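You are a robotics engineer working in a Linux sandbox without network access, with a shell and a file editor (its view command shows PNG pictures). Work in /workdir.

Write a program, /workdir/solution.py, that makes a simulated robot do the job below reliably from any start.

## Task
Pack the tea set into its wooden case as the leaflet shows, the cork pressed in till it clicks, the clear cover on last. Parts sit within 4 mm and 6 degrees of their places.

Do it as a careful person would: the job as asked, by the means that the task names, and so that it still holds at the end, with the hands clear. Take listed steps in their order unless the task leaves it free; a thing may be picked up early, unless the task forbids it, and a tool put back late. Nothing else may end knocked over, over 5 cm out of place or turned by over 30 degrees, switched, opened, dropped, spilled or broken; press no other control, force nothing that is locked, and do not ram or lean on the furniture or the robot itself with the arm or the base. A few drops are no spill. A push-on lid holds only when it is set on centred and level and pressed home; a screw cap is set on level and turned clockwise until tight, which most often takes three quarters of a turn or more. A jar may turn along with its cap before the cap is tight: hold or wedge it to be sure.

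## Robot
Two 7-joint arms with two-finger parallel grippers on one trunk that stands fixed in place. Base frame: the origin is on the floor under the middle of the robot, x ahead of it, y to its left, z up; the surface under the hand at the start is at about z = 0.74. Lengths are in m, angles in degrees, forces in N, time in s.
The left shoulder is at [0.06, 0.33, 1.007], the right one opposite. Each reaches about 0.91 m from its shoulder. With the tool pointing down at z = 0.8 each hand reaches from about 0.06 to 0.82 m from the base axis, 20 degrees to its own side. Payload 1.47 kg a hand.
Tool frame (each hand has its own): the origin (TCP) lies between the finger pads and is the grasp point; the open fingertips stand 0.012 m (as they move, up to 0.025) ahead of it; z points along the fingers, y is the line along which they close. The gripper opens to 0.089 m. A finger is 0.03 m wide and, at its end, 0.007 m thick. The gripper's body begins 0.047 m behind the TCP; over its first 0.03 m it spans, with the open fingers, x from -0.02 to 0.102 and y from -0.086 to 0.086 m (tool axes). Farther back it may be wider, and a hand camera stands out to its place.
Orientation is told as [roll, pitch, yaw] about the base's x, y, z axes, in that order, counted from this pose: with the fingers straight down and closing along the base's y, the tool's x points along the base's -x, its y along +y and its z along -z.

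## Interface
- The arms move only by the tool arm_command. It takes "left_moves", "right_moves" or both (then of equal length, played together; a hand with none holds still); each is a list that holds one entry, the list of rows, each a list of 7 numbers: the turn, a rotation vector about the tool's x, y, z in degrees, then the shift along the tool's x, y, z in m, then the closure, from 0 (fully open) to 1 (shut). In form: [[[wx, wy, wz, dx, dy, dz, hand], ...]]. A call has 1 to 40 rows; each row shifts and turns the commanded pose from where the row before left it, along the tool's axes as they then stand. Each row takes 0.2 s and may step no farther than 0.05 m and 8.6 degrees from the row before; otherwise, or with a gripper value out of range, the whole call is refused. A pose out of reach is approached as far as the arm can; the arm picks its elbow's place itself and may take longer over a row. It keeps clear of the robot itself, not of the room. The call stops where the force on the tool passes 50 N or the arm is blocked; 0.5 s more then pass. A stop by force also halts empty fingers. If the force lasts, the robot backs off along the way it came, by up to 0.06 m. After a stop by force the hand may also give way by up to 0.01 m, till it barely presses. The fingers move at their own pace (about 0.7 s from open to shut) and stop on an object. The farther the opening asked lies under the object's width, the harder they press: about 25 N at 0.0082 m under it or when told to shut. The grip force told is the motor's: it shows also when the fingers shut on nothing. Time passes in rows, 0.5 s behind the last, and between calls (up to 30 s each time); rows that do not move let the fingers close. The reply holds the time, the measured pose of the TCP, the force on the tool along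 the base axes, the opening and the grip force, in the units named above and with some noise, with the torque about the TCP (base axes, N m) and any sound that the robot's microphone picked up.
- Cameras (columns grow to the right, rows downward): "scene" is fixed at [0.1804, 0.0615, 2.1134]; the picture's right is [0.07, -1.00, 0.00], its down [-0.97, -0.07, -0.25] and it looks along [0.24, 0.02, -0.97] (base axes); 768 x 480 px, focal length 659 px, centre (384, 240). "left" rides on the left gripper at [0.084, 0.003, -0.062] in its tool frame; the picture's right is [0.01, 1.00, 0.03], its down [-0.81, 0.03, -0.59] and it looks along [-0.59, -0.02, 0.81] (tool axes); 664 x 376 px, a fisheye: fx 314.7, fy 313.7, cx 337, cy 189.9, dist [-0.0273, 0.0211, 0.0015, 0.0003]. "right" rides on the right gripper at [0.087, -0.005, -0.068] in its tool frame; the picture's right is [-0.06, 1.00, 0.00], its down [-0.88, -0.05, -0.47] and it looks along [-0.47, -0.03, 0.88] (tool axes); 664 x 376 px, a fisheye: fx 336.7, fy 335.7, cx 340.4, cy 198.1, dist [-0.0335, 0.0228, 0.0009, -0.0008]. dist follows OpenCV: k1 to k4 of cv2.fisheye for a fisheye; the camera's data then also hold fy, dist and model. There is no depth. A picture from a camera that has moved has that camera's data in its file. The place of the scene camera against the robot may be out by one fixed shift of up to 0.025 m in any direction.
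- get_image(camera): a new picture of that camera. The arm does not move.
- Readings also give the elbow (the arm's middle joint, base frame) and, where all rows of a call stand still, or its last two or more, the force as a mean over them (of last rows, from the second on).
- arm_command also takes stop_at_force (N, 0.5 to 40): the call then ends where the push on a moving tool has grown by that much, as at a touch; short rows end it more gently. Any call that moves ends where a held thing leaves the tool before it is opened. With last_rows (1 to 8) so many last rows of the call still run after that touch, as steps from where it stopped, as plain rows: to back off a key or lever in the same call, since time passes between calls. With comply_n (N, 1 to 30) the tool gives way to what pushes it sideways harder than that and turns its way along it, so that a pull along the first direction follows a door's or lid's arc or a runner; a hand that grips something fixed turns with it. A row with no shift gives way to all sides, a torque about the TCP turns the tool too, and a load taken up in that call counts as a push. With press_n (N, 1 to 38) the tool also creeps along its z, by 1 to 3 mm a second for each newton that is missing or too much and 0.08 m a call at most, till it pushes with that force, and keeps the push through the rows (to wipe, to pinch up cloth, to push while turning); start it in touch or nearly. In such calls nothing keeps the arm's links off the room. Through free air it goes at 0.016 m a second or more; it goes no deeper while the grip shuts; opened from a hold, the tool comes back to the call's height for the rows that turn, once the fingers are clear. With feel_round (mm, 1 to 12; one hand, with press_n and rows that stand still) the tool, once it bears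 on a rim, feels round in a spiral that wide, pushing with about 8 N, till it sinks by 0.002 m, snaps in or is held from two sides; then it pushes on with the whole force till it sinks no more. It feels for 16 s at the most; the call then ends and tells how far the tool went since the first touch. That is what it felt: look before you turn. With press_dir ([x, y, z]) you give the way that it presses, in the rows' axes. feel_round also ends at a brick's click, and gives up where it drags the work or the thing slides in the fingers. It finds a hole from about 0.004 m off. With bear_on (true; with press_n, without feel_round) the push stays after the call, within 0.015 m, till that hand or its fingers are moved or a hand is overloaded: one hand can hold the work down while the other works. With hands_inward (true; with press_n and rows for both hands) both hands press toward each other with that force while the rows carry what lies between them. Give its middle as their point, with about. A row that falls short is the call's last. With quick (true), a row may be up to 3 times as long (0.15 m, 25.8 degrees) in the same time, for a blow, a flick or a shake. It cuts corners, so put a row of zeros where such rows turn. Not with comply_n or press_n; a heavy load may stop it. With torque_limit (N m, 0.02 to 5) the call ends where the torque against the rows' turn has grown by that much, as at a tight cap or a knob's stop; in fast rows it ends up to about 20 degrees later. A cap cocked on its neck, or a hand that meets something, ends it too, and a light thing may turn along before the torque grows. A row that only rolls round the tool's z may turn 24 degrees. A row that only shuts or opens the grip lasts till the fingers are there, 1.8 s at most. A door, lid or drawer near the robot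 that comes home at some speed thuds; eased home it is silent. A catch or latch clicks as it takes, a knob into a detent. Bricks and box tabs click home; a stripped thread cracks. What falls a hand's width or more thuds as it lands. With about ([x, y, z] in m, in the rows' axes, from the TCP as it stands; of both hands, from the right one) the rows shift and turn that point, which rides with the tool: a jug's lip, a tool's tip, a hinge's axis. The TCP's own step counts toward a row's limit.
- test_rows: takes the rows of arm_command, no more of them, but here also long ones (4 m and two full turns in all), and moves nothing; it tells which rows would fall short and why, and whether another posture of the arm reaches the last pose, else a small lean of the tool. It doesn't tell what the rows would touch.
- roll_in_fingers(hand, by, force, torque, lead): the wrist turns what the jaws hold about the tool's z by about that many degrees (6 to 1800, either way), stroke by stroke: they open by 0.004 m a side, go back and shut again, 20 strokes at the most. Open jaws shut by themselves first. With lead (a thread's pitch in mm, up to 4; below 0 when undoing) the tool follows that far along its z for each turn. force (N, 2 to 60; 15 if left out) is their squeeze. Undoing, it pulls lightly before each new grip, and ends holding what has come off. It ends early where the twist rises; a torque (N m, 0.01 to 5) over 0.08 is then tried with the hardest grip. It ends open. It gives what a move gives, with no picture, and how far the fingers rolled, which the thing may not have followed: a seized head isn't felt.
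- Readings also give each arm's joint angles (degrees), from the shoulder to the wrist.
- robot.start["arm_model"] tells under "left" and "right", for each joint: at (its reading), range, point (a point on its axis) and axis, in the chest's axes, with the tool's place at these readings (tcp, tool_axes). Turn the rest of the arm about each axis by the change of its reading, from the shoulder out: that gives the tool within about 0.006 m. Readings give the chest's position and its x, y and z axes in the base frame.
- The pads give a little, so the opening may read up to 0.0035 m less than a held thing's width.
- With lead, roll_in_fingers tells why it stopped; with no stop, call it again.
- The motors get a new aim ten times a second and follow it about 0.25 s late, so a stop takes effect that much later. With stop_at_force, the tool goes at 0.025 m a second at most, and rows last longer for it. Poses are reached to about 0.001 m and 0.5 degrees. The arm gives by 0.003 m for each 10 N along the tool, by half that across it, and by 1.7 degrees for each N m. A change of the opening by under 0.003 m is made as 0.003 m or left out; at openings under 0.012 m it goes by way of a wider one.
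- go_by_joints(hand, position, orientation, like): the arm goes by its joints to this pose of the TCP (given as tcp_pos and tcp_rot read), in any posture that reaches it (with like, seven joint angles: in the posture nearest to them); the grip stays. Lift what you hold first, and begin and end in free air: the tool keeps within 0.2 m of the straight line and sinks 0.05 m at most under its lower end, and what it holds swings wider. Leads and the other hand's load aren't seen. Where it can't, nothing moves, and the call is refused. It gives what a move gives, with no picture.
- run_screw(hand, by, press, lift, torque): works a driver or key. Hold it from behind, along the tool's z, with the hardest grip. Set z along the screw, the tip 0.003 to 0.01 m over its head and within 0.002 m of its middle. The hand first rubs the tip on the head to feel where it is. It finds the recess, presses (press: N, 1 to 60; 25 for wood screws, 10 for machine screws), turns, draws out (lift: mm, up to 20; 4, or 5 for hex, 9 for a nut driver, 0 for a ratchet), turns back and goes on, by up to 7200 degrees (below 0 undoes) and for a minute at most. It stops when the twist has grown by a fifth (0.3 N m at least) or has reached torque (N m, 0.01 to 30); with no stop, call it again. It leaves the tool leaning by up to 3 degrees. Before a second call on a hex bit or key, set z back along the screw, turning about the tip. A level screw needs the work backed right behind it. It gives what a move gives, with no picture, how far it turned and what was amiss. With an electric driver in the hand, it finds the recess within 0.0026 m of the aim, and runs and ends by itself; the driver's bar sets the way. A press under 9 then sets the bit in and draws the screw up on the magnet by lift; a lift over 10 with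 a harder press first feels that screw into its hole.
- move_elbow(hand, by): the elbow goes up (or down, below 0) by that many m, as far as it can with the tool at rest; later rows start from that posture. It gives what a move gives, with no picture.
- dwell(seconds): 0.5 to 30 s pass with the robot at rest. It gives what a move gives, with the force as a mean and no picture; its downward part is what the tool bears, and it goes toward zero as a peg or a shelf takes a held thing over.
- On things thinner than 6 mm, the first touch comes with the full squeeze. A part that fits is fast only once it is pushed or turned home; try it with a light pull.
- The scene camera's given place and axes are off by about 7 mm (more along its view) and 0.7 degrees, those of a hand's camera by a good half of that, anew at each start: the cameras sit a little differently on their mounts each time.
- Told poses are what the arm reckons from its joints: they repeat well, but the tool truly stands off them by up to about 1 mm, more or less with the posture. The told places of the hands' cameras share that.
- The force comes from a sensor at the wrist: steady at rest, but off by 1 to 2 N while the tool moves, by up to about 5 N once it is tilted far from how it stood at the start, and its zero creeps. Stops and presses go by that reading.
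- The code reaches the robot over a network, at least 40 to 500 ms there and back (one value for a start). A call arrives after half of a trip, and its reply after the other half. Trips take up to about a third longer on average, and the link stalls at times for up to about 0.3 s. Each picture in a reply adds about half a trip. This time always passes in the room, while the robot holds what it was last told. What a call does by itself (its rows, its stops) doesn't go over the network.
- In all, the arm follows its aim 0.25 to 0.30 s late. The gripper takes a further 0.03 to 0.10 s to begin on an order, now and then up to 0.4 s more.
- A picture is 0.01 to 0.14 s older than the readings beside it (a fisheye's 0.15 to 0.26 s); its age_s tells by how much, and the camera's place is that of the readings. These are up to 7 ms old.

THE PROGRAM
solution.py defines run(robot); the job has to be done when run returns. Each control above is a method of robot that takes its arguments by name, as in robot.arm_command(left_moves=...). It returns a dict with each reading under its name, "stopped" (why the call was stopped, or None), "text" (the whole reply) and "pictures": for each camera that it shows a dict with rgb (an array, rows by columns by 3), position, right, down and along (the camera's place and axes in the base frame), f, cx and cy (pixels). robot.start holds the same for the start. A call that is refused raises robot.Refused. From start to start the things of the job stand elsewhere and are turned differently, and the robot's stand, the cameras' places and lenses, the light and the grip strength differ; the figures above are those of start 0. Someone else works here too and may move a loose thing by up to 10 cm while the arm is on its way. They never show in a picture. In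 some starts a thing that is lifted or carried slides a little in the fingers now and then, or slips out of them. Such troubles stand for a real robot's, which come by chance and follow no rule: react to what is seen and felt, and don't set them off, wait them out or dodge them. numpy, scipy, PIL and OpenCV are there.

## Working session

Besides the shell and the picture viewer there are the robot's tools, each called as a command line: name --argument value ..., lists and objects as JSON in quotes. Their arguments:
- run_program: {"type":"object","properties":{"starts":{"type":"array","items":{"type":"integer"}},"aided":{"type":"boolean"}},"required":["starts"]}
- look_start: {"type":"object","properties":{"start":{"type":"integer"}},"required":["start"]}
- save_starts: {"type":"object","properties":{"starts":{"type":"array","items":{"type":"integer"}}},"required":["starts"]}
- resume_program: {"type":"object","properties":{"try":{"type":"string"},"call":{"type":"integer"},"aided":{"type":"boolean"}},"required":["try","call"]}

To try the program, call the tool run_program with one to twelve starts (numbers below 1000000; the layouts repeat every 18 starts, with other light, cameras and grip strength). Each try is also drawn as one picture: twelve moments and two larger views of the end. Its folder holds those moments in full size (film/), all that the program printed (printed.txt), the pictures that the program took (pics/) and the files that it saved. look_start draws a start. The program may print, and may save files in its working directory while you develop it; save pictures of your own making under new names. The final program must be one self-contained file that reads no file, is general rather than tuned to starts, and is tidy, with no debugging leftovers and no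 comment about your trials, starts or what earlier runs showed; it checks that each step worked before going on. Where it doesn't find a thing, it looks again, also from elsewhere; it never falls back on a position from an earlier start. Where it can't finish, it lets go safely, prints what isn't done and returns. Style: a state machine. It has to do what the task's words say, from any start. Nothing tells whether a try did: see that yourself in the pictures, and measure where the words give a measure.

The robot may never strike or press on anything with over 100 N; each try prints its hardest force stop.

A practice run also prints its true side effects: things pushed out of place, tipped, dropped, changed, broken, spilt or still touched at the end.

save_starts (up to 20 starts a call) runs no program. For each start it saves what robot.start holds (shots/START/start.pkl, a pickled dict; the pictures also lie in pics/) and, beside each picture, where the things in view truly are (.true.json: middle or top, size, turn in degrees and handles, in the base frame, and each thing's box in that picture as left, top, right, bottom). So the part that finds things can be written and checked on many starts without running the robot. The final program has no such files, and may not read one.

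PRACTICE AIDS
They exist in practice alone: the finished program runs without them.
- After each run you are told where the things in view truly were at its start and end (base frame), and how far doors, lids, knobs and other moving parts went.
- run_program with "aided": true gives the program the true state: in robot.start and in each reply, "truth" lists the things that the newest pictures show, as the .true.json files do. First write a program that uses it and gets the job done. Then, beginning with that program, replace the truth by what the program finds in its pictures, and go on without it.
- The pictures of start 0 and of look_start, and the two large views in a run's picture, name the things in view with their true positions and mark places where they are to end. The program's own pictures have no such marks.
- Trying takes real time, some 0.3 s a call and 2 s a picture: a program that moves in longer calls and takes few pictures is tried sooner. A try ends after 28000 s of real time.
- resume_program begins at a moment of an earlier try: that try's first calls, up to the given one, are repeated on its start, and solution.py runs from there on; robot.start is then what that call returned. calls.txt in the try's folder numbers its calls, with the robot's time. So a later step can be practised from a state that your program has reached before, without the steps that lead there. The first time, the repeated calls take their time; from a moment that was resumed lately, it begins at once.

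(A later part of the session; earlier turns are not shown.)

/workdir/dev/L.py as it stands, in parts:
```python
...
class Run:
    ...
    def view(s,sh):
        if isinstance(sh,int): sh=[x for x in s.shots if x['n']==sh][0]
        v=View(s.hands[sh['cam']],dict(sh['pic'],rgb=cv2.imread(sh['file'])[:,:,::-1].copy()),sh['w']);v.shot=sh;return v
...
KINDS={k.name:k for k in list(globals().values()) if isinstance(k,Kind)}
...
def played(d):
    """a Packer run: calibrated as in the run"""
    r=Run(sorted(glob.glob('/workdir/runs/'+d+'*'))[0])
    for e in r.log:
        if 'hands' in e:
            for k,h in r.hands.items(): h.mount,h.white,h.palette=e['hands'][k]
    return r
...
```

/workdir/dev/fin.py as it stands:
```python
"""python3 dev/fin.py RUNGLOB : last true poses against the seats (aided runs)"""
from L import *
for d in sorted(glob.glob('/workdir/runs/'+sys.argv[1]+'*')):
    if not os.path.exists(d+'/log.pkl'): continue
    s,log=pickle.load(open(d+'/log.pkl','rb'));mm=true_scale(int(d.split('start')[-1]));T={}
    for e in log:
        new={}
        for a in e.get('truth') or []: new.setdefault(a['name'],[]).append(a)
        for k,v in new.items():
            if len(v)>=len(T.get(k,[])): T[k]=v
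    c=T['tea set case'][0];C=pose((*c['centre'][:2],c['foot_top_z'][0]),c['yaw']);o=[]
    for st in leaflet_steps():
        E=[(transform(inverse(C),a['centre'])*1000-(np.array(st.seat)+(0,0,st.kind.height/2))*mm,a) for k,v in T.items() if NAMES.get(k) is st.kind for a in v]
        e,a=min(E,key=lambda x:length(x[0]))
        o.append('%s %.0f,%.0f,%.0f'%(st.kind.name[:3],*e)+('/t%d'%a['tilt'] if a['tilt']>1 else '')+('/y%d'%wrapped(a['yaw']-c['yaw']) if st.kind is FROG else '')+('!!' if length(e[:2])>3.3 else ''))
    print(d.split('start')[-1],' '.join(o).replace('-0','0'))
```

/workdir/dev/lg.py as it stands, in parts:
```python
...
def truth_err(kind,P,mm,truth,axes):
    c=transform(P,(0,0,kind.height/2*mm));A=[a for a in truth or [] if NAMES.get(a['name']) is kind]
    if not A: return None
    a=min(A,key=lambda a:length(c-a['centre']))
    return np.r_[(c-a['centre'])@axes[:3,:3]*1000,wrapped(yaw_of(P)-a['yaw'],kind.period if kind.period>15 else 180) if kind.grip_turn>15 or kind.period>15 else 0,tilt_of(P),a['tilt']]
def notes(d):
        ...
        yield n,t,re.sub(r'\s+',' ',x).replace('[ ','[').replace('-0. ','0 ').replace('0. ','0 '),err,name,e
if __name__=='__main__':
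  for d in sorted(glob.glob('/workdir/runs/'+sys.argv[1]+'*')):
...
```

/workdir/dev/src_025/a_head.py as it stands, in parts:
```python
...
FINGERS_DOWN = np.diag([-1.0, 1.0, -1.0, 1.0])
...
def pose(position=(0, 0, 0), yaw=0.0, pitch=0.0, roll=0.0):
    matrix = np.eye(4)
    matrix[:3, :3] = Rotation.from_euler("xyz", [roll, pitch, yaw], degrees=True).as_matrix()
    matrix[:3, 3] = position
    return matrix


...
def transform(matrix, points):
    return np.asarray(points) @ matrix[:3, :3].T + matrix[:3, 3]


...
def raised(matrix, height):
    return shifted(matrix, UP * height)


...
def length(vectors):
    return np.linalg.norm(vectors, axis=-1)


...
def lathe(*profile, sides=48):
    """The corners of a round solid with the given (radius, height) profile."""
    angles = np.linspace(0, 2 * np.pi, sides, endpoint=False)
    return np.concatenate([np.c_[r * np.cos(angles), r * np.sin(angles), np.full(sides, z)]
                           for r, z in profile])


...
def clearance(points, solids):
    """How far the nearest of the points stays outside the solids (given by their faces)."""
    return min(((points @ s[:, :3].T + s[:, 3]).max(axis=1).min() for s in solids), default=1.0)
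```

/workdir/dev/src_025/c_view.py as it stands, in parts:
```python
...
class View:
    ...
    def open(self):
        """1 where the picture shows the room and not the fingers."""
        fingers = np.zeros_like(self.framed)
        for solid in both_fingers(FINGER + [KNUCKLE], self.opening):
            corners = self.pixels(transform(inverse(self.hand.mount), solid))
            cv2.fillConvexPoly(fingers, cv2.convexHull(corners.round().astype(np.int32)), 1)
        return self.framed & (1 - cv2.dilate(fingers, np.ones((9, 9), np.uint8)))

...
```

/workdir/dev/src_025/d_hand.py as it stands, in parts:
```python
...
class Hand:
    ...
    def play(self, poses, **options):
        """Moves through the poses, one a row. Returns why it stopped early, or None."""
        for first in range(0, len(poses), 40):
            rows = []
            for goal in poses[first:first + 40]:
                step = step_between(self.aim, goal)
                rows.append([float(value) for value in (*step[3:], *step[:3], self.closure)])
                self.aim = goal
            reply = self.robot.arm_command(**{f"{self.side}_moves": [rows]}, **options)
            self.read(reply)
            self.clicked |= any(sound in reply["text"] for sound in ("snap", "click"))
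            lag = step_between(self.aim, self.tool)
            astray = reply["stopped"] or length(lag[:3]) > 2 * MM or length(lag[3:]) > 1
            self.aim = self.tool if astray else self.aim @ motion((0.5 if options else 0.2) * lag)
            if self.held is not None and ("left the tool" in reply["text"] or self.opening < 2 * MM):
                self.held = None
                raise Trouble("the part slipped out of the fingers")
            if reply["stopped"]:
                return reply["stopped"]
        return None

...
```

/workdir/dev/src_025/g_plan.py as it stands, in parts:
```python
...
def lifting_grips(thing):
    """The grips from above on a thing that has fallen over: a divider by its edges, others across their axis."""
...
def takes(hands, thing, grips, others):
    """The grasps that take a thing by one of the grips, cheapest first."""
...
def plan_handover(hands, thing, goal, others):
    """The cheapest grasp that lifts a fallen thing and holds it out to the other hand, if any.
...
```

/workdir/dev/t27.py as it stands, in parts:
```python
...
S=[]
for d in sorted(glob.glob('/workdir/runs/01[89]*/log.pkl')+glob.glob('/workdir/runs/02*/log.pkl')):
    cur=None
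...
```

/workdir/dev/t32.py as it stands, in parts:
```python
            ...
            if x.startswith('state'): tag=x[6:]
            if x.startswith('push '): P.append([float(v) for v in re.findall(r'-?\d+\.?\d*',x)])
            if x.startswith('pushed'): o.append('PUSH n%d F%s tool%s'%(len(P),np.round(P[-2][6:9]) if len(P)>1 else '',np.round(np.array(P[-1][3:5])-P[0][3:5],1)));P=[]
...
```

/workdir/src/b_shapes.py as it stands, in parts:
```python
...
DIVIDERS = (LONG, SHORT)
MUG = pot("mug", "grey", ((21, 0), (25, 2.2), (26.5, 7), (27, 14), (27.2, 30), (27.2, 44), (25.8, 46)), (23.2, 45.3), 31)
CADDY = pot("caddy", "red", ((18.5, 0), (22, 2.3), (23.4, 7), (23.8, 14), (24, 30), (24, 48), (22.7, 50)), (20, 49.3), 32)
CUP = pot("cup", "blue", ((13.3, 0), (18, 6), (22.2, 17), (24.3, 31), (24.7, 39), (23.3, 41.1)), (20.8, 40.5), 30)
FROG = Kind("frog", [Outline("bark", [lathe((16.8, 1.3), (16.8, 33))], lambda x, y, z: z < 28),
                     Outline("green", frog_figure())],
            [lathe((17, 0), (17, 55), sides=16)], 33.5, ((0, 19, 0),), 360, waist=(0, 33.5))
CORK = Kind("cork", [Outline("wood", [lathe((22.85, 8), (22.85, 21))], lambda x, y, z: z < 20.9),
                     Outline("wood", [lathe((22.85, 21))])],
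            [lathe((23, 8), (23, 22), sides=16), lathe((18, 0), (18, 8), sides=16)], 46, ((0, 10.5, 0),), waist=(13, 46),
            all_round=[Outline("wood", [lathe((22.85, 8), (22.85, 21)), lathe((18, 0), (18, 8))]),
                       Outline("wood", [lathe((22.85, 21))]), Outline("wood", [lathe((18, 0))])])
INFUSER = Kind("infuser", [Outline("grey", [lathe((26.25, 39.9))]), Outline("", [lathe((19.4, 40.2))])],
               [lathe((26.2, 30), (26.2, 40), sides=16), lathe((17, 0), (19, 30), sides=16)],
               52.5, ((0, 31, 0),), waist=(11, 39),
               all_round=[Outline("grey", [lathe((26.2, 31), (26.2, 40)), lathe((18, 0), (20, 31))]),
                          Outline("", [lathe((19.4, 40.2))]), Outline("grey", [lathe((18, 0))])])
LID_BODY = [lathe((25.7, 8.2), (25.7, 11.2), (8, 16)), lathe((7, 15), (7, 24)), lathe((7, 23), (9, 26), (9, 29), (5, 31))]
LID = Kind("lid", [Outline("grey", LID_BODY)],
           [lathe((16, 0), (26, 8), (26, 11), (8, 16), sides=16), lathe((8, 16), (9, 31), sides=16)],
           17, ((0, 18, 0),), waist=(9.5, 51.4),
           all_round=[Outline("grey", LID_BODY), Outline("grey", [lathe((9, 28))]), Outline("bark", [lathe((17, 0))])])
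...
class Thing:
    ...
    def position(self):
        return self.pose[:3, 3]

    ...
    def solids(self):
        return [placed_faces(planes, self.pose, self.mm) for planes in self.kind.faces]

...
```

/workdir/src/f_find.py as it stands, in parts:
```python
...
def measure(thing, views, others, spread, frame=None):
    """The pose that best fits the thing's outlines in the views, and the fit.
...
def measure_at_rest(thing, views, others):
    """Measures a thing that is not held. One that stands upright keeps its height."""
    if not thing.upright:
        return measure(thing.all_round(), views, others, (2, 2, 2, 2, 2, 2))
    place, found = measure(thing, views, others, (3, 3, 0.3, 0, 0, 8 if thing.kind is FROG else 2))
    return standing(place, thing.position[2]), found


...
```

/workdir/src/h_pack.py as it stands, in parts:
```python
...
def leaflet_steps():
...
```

```bash
cd /workdir/dev; python3 fin.py 027; python3 lg.py 027_start70 'TROUBLE|BLOCK|MISFIT|UNDONE|LOST|SEARCH|FALLEN|stopover|STOP' | cut -c1-130 | head -14; echo; python3 lg.py 027_start70 'grip|held|lower|locate|plan' 160 215 | cut -c1-130 | grep -v state
```

```text
59 lon 0,1,1 sho 0,1,1 sho 0,0,1 cad -1,2,1 fro 0,0,0/y1 mug 1,1,1 cor -1,2,-1 inf -1,0,2 lid -2,1,1 cup 0,0,2 cup 0,1,2 cup -1,1,2 cov 2,2,1
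70 lon 0,0,1 sho 0,0,1 sho 0,0,1/t2 cad 1,-1,0 fro -1,1,0/y-2 mug 0,0,0 cor 1,-1,-1 inf 1,-1,0 lid 1,-2,0 cup 0,0,0 cup 0,1,0 cup 2,0,0 cov -1,1,0
71 lon 0,1,1 sho 0,1,1 sho 0,0,1 cad 3,-2,1 fro -1,1,1/y0 mug -1,-1,1 cor 3,-2,-1 inf 1,0,1 lid 2,0,1 cup 1,1,1 cup 0,0,1 cup -1,0,1 cov -1,1,1
74 lon 0,1,0 sho 0,0,0 sho 0,1,0 cad 1,2,1 fro 2,1,1/y-2 mug 0,2,1 cor 1,2,-1 inf 0,1,1 lid 0,2,1 cup 0,0,1 cup 1,1,1 cup 0,1,1 cov 1,1,1
== 027_start70
94 BLOCKED 5.6 short divider 
175 BLOCKED 16.6 frog 
181 BLOCKED 16.8 frog 
187 BLOCKED 16.6 frog 
193 BLOCKED 16.6 frog 
199 BLOCKED 16.5 frog 
205 BLOCKED 16.6 frog 
211 BLOCKED 16.6 frog 
217 BLOCKED 16.6 frog 
218 TROUBLE back_off the frog does not go in frog 
222 BLOCKED 16.2 frog 
226 BLOCKED 16.0 frog 
230 BLOCKED 16.1 frog 

== 027_start70
161 plan frog 2.4  
163 locate 0.8 107 0.7  ERR 0.1 -0.5 1.6 0.2 0.0 0.0
165 locate 0.81 116 0.2  ERR -0.1 -0.4 1.6 -0.4 0.0 0.0
168 grip 33.8 [-0.3 0 -0.1]  
171 held [-1.4 -0.1 -1. 0 5.4 0 ] 0.43 36  ERR 0.4 0.0 17.0 -0.8 0.4 1.0
173 held [2.2 -0.2 0 0 -1.1 0 ] 0.39 39  ERR -0.5 -0.1 16.5 -0.8 0.1 1.0
175 lower True [0 0.6 -16.6 -0.1 -0.1 0 ] [0 -0.2 0.3]  
177 held [0 -0.5 0 0 -1.5 0 ] 0.38 35  ERR -0.1 0.3 15.8 -0.8 0.1 3.0
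179 held [-0.1 -0.4 0.2 0 -1.2 0 ] 0.35 33  ERR -0.2 0.5 16.7 -0.8 0.3 3.0
181 lower True [0.4 0 -16.8 0.3 0.2 0 ] [-0.3 0.4 -0.1]  
183 held [0 -0.4 0.1 0 -1.9 0 ] 0.34 32  ERR -0.3 0.1 16.1 -0.8 0.3 3.0
185 held [-0.6 -0.2 0 0 0.5 0 ] 0.36 32  ERR -0.5 0.1 16.8 -0.8 0.4 3.0
187 lower True [-0.3 0.6 -16.6 -0.2 0.1 0 ] [0 0 -0.5]  
189 held [-0.3 -0.4 0.3 0 -1.4 0 ] 0.36 33  ERR -0.9 0.7 15.8 -0.8 0.3 3.0
191 held [-0.4 -0.4 0.4 0 -1.3 0 ] 0.37 35  ERR -0.6 1.2 16.7 -0.8 0.3 4.0
193 lower True [0.1 -0.6 -16.6 0.2 -0.3 0.1] [-0.1 0.2 0.1]  
195 held [-0.3 -0.3 0.3 0 -1.3 0 ] 0.33 31  ERR -0.9 0.6 16.5 -0.8 0.3 4.0
197 held [-0.5 -0.3 -0.3 0 0.4 0 ] 0.34 30  ERR -0.5 0.5 16.0 -0.8 0.4 3.0
199 lower True [-0.3 1.1 -16.5 -0.3 0.2 0 ] [-0.3 0.5 0.1]  
201 held [-0.2 -0.4 0.2 0 -1.3 0 ] 0.37 34  ERR -1.3 0.5 15.7 -0.8 0.4 3.0
203 held [-0.2 -0.3 0.5 0 -1.4 0 ] 0.32 30  ERR -0.7 0.7 16.6 -0.8 0.3 4.0
205 lower True [-0.5 -0.7 -16.6 0.2 0.2 0 ] [-0.5 0.4 0.1]  
207 held [-0.2 -0.4 0.2 0 -1.5 0 ] 0.38 35  ERR -0.5 1.2 16.6 -0.8 0.3 4.0
209 held [-0.2 -0.4 0.3 0 -1.6 0 ] 0.37 35  ERR -0.8 0.8 16.3 -0.5 0.2 3.0
211 lower True [0 0.2 -16.6 -0.1 -0.3 -0.2] [-0.4 0.6 -0.3]  
213 held [-0.2 -0.4 0.2 0 -1.3 0 ] 0.34 32  ERR -0.8 0.6 16.6 -0.5 0.2 3.0
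215 held [-0.2 -0.4 0.3 0 -1.7 0 ] 0.36 34  ERR -0.9 0.3 16.5 -0.5 0.3 4.0
```

```bash
cd /workdir/dev; cat > t34.py <<'E'
from lg import *
for d in sorted(glob.glob('/workdir/runs/01[4-9]*/log.pkl')+glob.glob('/workdir/runs/02*/log.pkl')):
    o=[];first=False;pn=''
    for n,t,x,err,name,e in notes(d[:-8]):
        pn=name or pn
        if x.startswith('grip'): first=True
        if x.startswith('held') and first:
            first=False;v=[float(u) for u in re.findall(r'-?\d+\.?\d*',x)]
            if v[6]<0.55 or abs(v[2])>2 or abs(v[0])>2.5 or err is not None and length(err[:3])>2.5: o.append('%s[%s x%.0f z%.0f p%.0f s%.2f err%s]'%(name[:5],n,v[0],v[2],v[4],v[6],'' if err is None else err[:3].round().astype(int)))
        if x.startswith('STOP') and 'left the tool' in x: o.append('SLIP %s %s r%s'%(pn[:5],x.split()[-1],x.split()[1]))
    if o: print(d.split('/')[-2][1:].replace('_start',':'),' '.join(o[:6]))
E
python3 t34.py; python3 lg.py 027_start70 'TROUBLE|FALLEN|STOP|LOST' | cut -c1-150
```

```text
14:3 short[75 x-1 z0 p0 s0.83 err[ 0 -2  2]]
15:19 short[109 x0 z2 p-0 s0.59 err[0 0 0]]
16:19 mug[173 x3 z-2 p2 s0.78 err[3 1 3]]
16:22 SLIP long  pick r4 short[100 x-0 z2 p4 s0.99 err[0 0 0]] SLIP caddy pick r4 mug[203 x2 z-0 p2 s0.83 err[-1  2  2]] lid[264 x-0 z-4 p2 s0.95 err[ 1 -1  0]]
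16:23 caddy[151 x3 z-3 p1 s0.87 err[ 3 -1  3]] mug[188 x3 z-2 p1 s0.80 err[2 0 3]] infus[229 x2 z4 p2 s0.98 err[1 1 2]] cover[326 x-0 z4 p-0 s0.95 err[-1  0  1]]
16:24 caddy[137 x3 z-2 p2 s0.75 err[-2  2  3]] frog[156 x2 z0 p-0 s0.98 err[1 0 4]] mug[248 x3 z-2 p2 s0.82 err[2 3 4]] SLIP cover carry r9
16:25 caddy[135 x3 z-2 p2 s0.87 err[ 1 -2  2]] mug[172 x3 z-2 p2 s0.76 err[-2  3  2]]
16:3 caddy[146 x3 z-2 p2 s0.83 err[3 1 3]] mug[183 x3 z-2 p2 s0.86 err[4 2 3]] cover[318 x0 z5 p-0 s0.96 err[1 0 1]]
18:30 SLIP long  carry r12
18:35 long [61 x-0 z-0 p-0 s0.50 err[ 0  1 -1]] SLIP long  pick r4 long [98 x-0 z6 p0 s0.92 err[0 0 0]] SLIP short pick r5
19:32 SLIP long  pick r5
19:38 SLIP long  pick r4
20:36 SLIP short pick r5
20:40 caddy[135 x-1 z2 p1 s0.74 err[ 0 -2 -1]]
20:41 SLIP mug _drop_carry r9 SLIP lid pick r5
21:28 SLIP long  pick r5
22:36 frog[173 x1 z-1 p-1 s0.76 err[0 1 3]] infus[294 x3 z0 p8 s1.00 err[1 0 0]]
25:43 SLIP cover pick r5
25:45 mug[175 x0 z-0 p0 s0.93 err[0 1 2]] lid[244 x0 z-0 p1 s0.97 err[1 2 2]]
25:46 SLIP cover carry r4
25:47 caddy[135 x-1 z2 p1 s0.81 err[ 0 -1 -2]]
25:49 mug[189 x0 z5 p-0 s0.82 err[-2  0  2]] cup[290 x-2 z0 p-0 s0.53 err[ 1  0 -1]] SLIP cup carry r4
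27:59 SLIP caddy carry r4 cover[337 x0 z4 p0 s0.95 err[-1  0  2]]
27:70 frog[171 x-1 z-1 p5 s0.43 err[ 0  0 17]] SLIP frog back_off r6
27:74 SLIP mug pick r5
== 027_start70
218 TROUBLE back_off the frog does not go in frog 
251 TROUBLE back_off the frog does not go in frog 
275 STOP 6 (left hand): the force on the tool passed its limit at 50 N (the readings lower  
284 TROUBLE back_off the frog does not go in frog 
288 STOP 6 (left hand): the force on the tool passed its limit at 50 N (the readings lower  
316 STOP 6 (left hand): the force on the tool passed its limit at 50 N (the readings lower  
317 TROUBLE back_off the frog does not go in frog 
350 TROUBLE back_off the frog does not go in frog 
383 TROUBLE back_off the frog does not go in frog 
396 STOP 6 (left hand): the held thing left the tool; the commanded pose is now the back_off  
396 TROUBLE back_off the part slipped out of the fingers frog 
404 FALLEN True 0.64 frog 
524 LOST 0.01 1 0.9 cup 
524 TROUBLE locate the cup is not where it was cup 
```

```bash
cd /workdir/dev; cat > t35.py <<'E'
"""hand-over planner on random lying poses"""
from lg import *
from multiprocessing import Pool
from collections import Counter
cv2.setNumThreads(1)
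LIE={MUG:90,CADDY:90,CUP:80,FROG:90,INFUSER:77,CORK:90,LID:135}
def job(d):
    r=played(d);rng=np.random.default_rng(r.n);out=[];seen=set()
    for n,t,x,err,name,e in notes(r.dir):
        if not x.startswith('state carry') or KINDS[name] not in LIE or name in seen: continue
        seen.add(name);T=[Thing(KINDS[a],p,mm) for a,p,mm in e['world']];part=T[e['part']];O=[t for t in T if t is not part];c=T[0]
        S=[s for t in O for s in t.solids()]
        for k in range(4):
            for _ in range(300):
                P=pose(part.position+(c.position-part.position)*rng.uniform(0,.8)+rng.normal(size=3)*.02,rng.uniform(0,360),LIE[part.kind])@pose(yaw=rng.uniform(0,360))
                pts=transform(P,part.kind.corners*part.mm);P=raised(P,c.position[2]-pts[:,2].min());cl=clearance(transform(P,part.kind.corners*part.mm),S)
                if cl>0 and (k<2 or cl<0.003): break
            th=replace(part,pose=P);H=list(r.hands.values())
            st=[s for s in leaflet_steps() if s.kind is part.kind][0];goal=c.pose@pose(np.array(st.seat)*c.mm)
            t0=time.time();a=len(takes(H,th,lifting_grips(th),O));g=plan_handover(H,th,goal,O)
            out.append((name,'free' if k<2 else 'touch','ok' if g else 'notake' if not a else 'nomeet',g.cost+g.then.cost if g else np.nan,time.time()-t0))
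    return out
if __name__=='__main__':
    R=sum(Pool(2).map(job,['025_start42','025_start43','025_start46','025_start49','027_start59','027_start71'],1),[])
    for k in LIE:
        A=[r for r in R if r[0]==k.name];print(k.name,sorted(Counter(r[1]+' '+r[2] for r in A).items()),'cost %.0f'%np.nanmedian([r[3] for r in A]),'t %.1f'%np.mean([r[4] for r in A]))
E
time python3 t35.py 2>&1 | tail -8
```

```text
mug [('free nomeet', 3), ('free notake', 2), ('free ok', 7), ('touch nomeet', 2), ('touch notake', 2), ('touch ok', 8)] cost 9 t 4.3
caddy [('free ok', 12), ('touch notake', 3), ('touch ok', 9)] cost 4 t 3.2
cup [('free nomeet', 2), ('free ok', 10), ('touch nomeet', 2), ('touch ok', 10)] cost 7 t 3.5
frog [('free notake', 1), ('free ok', 11), ('touch notake', 7), ('touch ok', 5)] cost 4 t 1.3
infuser [('free ok', 12), ('touch notake', 3), ('touch ok', 9)] cost 8 t 1.8
cork [('free notake', 3), ('free ok', 9), ('touch ok', 12)] cost 5 t 1.2
lid [('free nomeet', 4), ('free ok', 8), ('touch nomeet', 3), ('touch ok', 9)] cost 3 t 3.0
real	4m42.764s
user	7m10.041s
sys	0m0.226s
```

```bash
cd /workdir/dev; python3 - <<'E'
import cv2,numpy as np
ims=[]
for n in (283,291,311,373,378,386):
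    im=cv2.imread(f'../runs/026_start70/pics/{n}_left.png')[20:320,130:550].copy();cv2.putText(im,str(n),(4,16),0,0.6,(0,0,255),2);ims.append(im)
cv2.imwrite('../my/a.png',np.vstack([np.hstack(ims[:3]),np.hstack(ims[3:])]))
E
cat > t36.py <<'E'
"""placing errors by kind, tool axes: held belief error, tool miss at touch, true offset after release, check error, later drift"""
from lg import *
from collections import defaultdict
D=defaultdict(list)
for d in sorted(sum([glob.glob('/workdir/runs/'+p+'*/log.pkl') for p in sys.argv[1].split(',')],[])):
    s,log=pickle.load(open(d,'rb'));truth=None;cur={};rows=[];last={}
    for e in log:
        if 'truth' in e:
            truth=e['truth']
            if 'review' in e['stack']: last=truth
        if 'side' in e and 't' in e and e['call']!='get_image':
            r,p,y=e[e['side']+'_tcp_rot'];tool=pose(e[e['side']+'_tcp_pos'],y,p,r)@FINGERS_DOWN
        if e['call']!='note' or e.get('part') is None: continue
        x=e['text'];k,P,mm=e['world'][e['part']];K=KINDS[k]
        if K.grip_turn>15: continue
        v=[float(u) for u in re.findall(r'-?\d+\.?\d*',x)]
        if x.startswith('held'): cur['h']=truth_err(K,P,mm,truth,tool)
        if x.startswith('lower'): cur['l']=v[:3];cur['tool']=tool
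        if x.startswith('state check'): cur['goal']=P
        if x.startswith('check [') and cur.get('h') is not None:
            g=truth_err(K,cur['goal'],mm,truth,cur['tool']);c=truth_err(K,P,mm,truth,cur['tool'])
            if g is not None: rows.append((K,P,mm,cur['tool'],np.r_[cur['h'][:2],cur['l'],-g[:2],c[:2]]))
    for i,(K,P,mm,tool,v) in enumerate(rows):
        z=truth_err(K,P,mm,last,tool)
        D[K.name].append(np.r_[v,(np.nan,np.nan) if z is None or (i+1<len(rows) and length((rows[i+1][1]-P)[:3,3])<.01) else v[-2:]-z[:2]])
print('        held x,y | miss x,y,z | true off x,y | check err x,y | drift x,y')
for k,v in D.items(): v=np.array(v);print('%-8s'%k,len(v),'  '.join('%.1f±%.1f'%a for a in zip(np.nanmean(v,0),np.nanstd(v,0))))
E
python3 t36.py 025,027
```

```text
        held x,y | miss x,y,z | true off x,y | check err x,y | drift x,y
caddy    15 -0.2±0.9  -0.1±0.4  -0.1±0.3  -0.1±0.3  -0.2±0.9  -0.1±1.0  0.1±0.5  0.0±0.5  0.0±0.7  0.2±1.3  0.6±1.1
frog     15 0.1±0.7  0.1±0.5  0.3±0.4  -0.1±0.4  -1.0±0.9  0.4±0.8  -0.1±1.2  -0.4±0.6  0.2±0.6  0.0±0.1  0.1±0.2
mug      14 0.5±0.9  -0.0±0.5  0.3±0.3  -0.1±0.4  -0.9±0.8  -0.1±0.8  0.0±0.8  0.1±0.5  -0.2±0.6  0.1±0.2  -0.1±0.3
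cork     14 0.5±0.5  0.0±0.5  0.3±0.4  0.0±0.4  -0.7±0.3  -0.2±0.5  -0.1±0.7  0.0±0.6  0.2±0.8  -0.3±0.4  0.1±0.6
infuser  14 -0.7±0.5  0.0±0.6  0.3±0.4  -0.1±0.4  -0.9±0.3  1.0±0.6  -0.1±0.8  -0.7±0.6  -0.0±0.6  -0.7±0.8  0.1±0.8
lid      14 1.1±0.6  -0.1±0.6  0.2±0.4  0.0±0.3  -1.0±0.5  -0.9±0.7  0.2±0.6  -0.0±0.5  0.0±0.6  0.0±0.0  0.0±0.0
cup      44 0.2±0.6  0.0±0.6  0.1±0.4  -0.1±0.4  -0.6±0.6  -0.1±0.8  -0.1±0.8  -0.2±0.6  0.1±0.6  0.0±0.0  0.0±0.0
```

View /workdir/my/a.png

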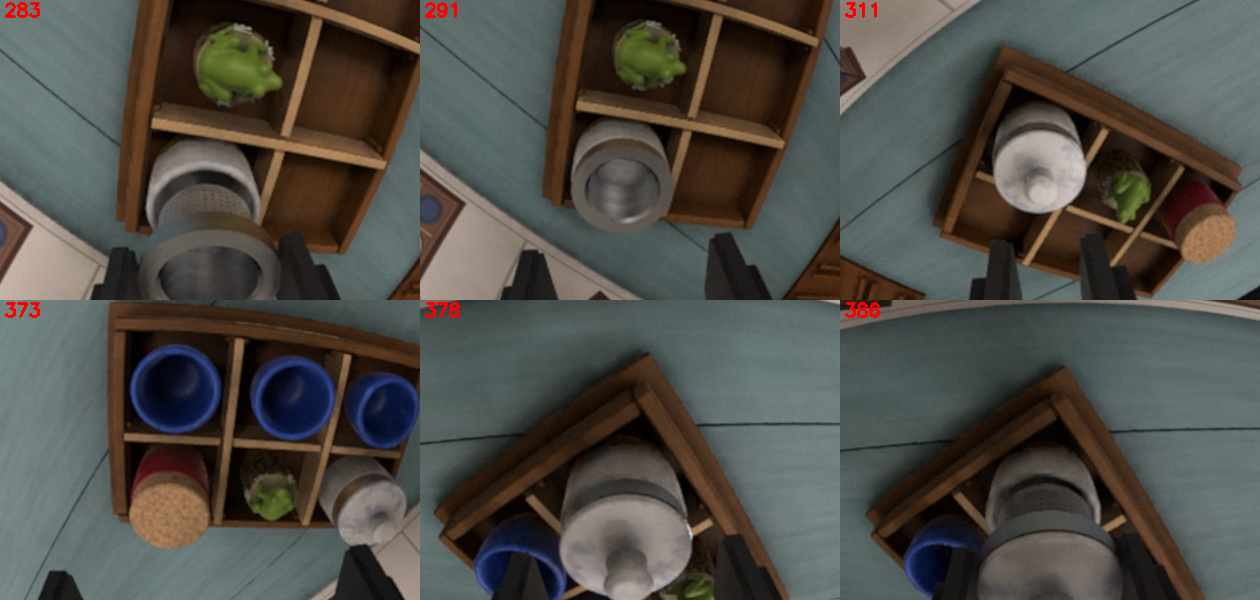

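```bash
cd /workdir/dev; cat > t37.py <<'E'
from lg import *
from collections import defaultdict
D=defaultdict(list);B=defaultdict(list);RV=defaultdict(list)
for d in sorted(sum([glob.glob('/workdir/runs/'+p+'*/log.pkl') for p in sys.argv[1].split(',')],[])):
    s,log=pickle.load(open(d,'rb'));truth=None;first=False
    for e in log:
        truth=e.get('truth',truth)
        if 'side' in e and 't' in e and e['call']!='get_image':
            r,p,y=e[e['side']+'_tcp_rot'];tool=pose(e[e['side']+'_tcp_pos'],y,p,r)@FINGERS_DOWN
        if e['call']!='note' or 'world' not in e: continue
        x=e['text'];v=[float(u) for u in re.findall(r'-?\d+\.?\d*',x)];w=x.split()
        if w[0]=='review' and w[1] not in('short','cup','long'):
            k,P,mm=[a for a in e['world'] if a[0]==w[1]][0];E=truth_err(KINDS[k],P,mm,truth,tool)
            if E is not None: RV[k].append(np.r_[v[:2],E[:2]])
        if e.get('part') is None: continue
        k,P,mm=e['world'][e['part']];K=KINDS[k]
        if K.grip_turn>15: continue
        if w[0]=='locate': loc=truth_err(K,P,mm,truth,tool)
        if w[0]=='grip': first=True
        if w[0]=='held' and first:
            first=False;E=truth_err(K,P,mm,truth,tool)
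            if E is not None and loc is not None and v[6]>.55: D[k].append(np.r_[loc[[0,2]],v[0],v[2],v[4],v[6],E[[0,2,4,5]]])
        if w[0]=='target' and w[1]!='case':
            k,P,mm=[a for a in e['world'] if a[0]==w[1]][0];E=truth_err(KINDS[k],P,mm,truth,tool)
            if E is not None: B[k].append(np.r_[v[3:5],E[:2]])
for t,Q in (('loc x,z | delta x,z,pitch,sup | err x,z,tilt believed,true',D),('below: sup n x y',B),('review: sup n x y',RV)):
    print(t)
    for k,v in Q.items(): v=np.array(v);print('%-8s'%k,len(v),'  '.join('%.1f±%.1f'%a for a in zip(np.nanmean(v,0),np.nanstd(v,0))))
E
python3 t37.py 025,027
```

```text
loc x,z | delta x,z,pitch,sup | err x,z,tilt believed,true
caddy    15 0.2±0.4  -0.6±0.6  -0.2±0.6  0.3±0.8  0.3±0.5  0.9±0.1  -0.0±0.8  -0.1±0.9  0.5±0.3  0.0±0.0
frog     15 -0.0±0.7  -0.9±0.4  0.1±0.4  -0.1±0.4  -0.9±0.5  0.7±0.1  -0.0±0.6  -0.9±0.8  1.0±0.5  0.3±0.6
mug      14 0.3±0.5  -0.5±0.6  0.0±0.3  0.2±1.5  -0.1±0.3  0.9±0.0  0.2±0.6  -0.8±0.8  0.3±0.2  0.1±0.3
cork     14 -0.1±0.8  -0.7±0.4  0.1±0.4  -0.5±0.3  -0.4±0.2  0.9±0.1  0.3±0.6  -0.9±0.6  0.5±0.2  0.1±0.3
infuser  14 -0.3±0.7  -0.4±0.5  -0.3±0.4  0.1±0.3  -0.2±0.2  1.0±0.0  -0.5±0.7  -0.6±0.5  0.3±0.2  0.0±0.0
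lid      14 0.5±0.5  -0.8±0.5  0.2±0.4  -0.3±0.6  0.6±0.6  0.9±0.0  1.1±0.5  -0.9±0.6  0.9±0.6  0.2±0.4
cup      43 -0.0±0.5  -0.3±0.7  0.3±0.5  -0.2±0.4  0.4±0.4  0.9±0.1  0.4±0.6  -0.3±0.6  0.5±0.3  0.4±0.9
below: sup n x y
caddy    28 0.8±0.1  60.6±10.1  -0.2±0.6  0.2±0.8
mug      28 0.9±0.1  61.3±5.6  -0.1±0.7  -0.2±0.4
infuser  28 0.9±0.1  65.6±12.0  -0.8±0.5  0.1±0.7
review: sup n x y
caddy    16 0.7±0.1  26.0±5.2  0.2±1.1  0.3±0.5
frog     16 0.8±0.1  124.9±23.6  0.3±0.6  -0.1±0.7
mug      16 0.9±0.1  23.2±4.2  0.1±0.7  0.2±0.7
cork     16 0.9±0.0  142.4±13.5  0.9±0.6  0.1±0.6
infuser  16 0.8±0.2  11.1±8.3  -0.3±0.7  0.0±0.7
lid      16 0.9±0.0  122.5±19.2  0.0±0.5  -0.1±0.5
```

```bash
cd /workdir/dev; cat > t38.py <<'E'
"""collect locate / held / check views of all kinds with truth"""
from lg import *
def job(d):
    o=[];r=played(d.split('/')[-1]);N=list(notes(d));first=False
    for i,(n,t,x,err,name,e) in enumerate(N):
        w=x.split()[0]
        if w=='grip': first=True
        if w not in('locate','held','check') or err is None or 'fallen' in x or (w=='held' and not first): continue
        if w=='held': first=False
        K=KINDS[name]
        if w!='held' and K not in (LID,INFUSER): continue
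        v=r.view(n);del v.shot;v.hand=copy(v.hand);v.hand.robot=None;k,P,mm=e['world'][e['part']]
        c=transform(P,(0,0,K.height/2*mm))-e['world'][0][1][:3,:3]@err[:3]/1000
        u=r.view(n-1) if K in DIVIDERS else v
        o.append((r.n,n,w,name,v,P,mm,c,[a for j,a in enumerate(e['world']) if j!=e['part']],u.tool,u.opening))
    return o
R=sum(map(job,[d[:-8] for d in sorted(glob.glob('/workdir/runs/02[57]*/log.pkl'))]),[]);pickle.dump(R,open('../my/parts.pkl','wb'));print(len(R))
E
python3 t38.py; cat > t39.py <<'E'
from lg import *
R=pickle.load(open('../my/parts.pkl','rb'))
def ev(K,tag):
    E={}
    for s,n,w,name,v,P,mm,c,O,tool,op in R:
        if name!=K.name: continue
        t=Thing(K,P,mm);O=[Thing(KINDS[a],p,m) for a,p,m in O]
        Q,F=measure(t,[v],O,(2,0.3,1,0.1,3,0.2),v.tool@pose((0,0,0.015))) if w=='held' else measure_at_rest(t,[v],O)
        E.setdefault(w,[]).append(np.r_[((transform(Q,(0,0,K.height/2*mm))-c)@v.tool[:3,:3]*1000)[[0,2]],F.support,np.degrees(Q[:3,2]@v.tool[:3,0])])
    print(K.name,tag,' | '.join('%s x%.1f±%.1f z%.1f s%.2f p%.1f'%(w,np.mean(e,0)[0],np.std(e,0)[0],*np.mean(e,0)[1:]) for w,e in E.items()))
for r,z,r2,z2 in ((26.25,39.9,19.4,40.2),(26.25,40.6,19.4,40.9),(26.1,40.6,19.3,40.7),(26.1,40.9,19.1,40.9)):
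    INFUSER.outlines[0].solids=[lathe((r,z))];INFUSER.outlines[1].solids=[lathe((r2,z2))];ev(INFUSER,(r,z,r2,z2))
B=[b.copy() for b in LID_BODY]
for dr,dz,dk in ((0,0,0),(0.3,0,0),(0.3,-0.5,0),(0.3,0,-0.7),(0.3,0,0.7),(0.15,-0.5,-0.5)):
    LID.outlines[0].solids=[B[0]*(1+dr/25.7,1+dr/25.7,1)+(0,0,dz),B[1],B[2]+(0,0,dk)];ev(LID,(dr,dz,dk))
E
python3 t39.py
```

```text
Traceback (most recent call last):
  File "/workdir/dev/t38.py", line 17, in <module>
    R=sum(map(job,[d[:-8] for d in sorted(glob.glob('/workdir/runs/02[57]*/log.pkl'))]),[]);pickle.dump(R,open('../my/parts.pkl','wb'));print(len(R))
  File "/workdir/dev/t38.py", line 14, in job
    u=r.view(n-1) if K in DIVIDERS else v
      ~~~~~~^^^^^
  File "/workdir/dev/L.py", line 27, in view
    if isinstance(sh,int): sh=[x for x in s.shots if x['n']==sh][0]
                              ~~~~~~~~~~~~~~~~~~~~~~~~~~~~~~~~~~^^^
IndexError: list index out of range
Traceback (most recent call last):
  File "/workdir/dev/t39.py", line 2, in <module>
    R=pickle.load(open('../my/parts.pkl','rb'))
                  ~~~~^^^^^^^^^^^^^^^^^^^^^^^^
FileNotFoundError: [Errno 2] No such file or directory: '../my/parts.pkl'
```

```bash
cd /workdir; ls; ls dev src; wc -l src/*; cat mk.sh 2>/dev/null || cat dev/mk.sh
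```

```text
__pycache__
dev
my
pics
runs
shots
solution.py
src
start0
dev:
L.py
ba.py
base.py
col.py
collect.py
colplot.py
drops.py
e1.py
ed.py
f1.py
f2.py
f3.py
fin.py
final.py
frog.py
frog2.py
frog3.py
frog4.py
geo.py
held.py
hk.py
hooks.py
key.py
lay.py
lg.py
mk.sh
mont.py
off.py
pc.py
pv.py
slips.py
snd.py
sol_016.py
sol_026.py
src_014
src_017
src_020
src_025
st.py
t1.py
t10.py
t11.py
t12.py
t14.py
t15.py
t16.py
t17.py
t18.py
t19.py
t2.py
t20.py
t21.py
t22.py
t23.py
t24.py
t25.py
t26.py
t27.py
t28.py
t29.py
t3.py
t30.py
t31.py
t32.py
t33.py
t34.py
t35.py
t36.py
t37.py
t38.py
t39.py
t4.py
t5.py
t6.py
t7.py
t8.py
t9.py
tx.py
x1.py
x2.py
x3.py
x4.py
xk.py
xp.py

src:
a_head.py
b_shapes.py
c_view.py
d_hand.py
e_calib.py
f_find.py
g_plan.py
h_pack.py
  140 src/a_head.py
  207 src/b_shapes.py
  224 src/c_view.py
  192 src/d_hand.py
   81 src/e_calib.py
  319 src/f_find.py
  144 src/g_plan.py
  584 src/h_pack.py
 1891 total
cd /workdir && cat src/*.py dev/hooks.py $@ > solution.py && python3 -m py_compile solution.py && wc -l solution.py
```

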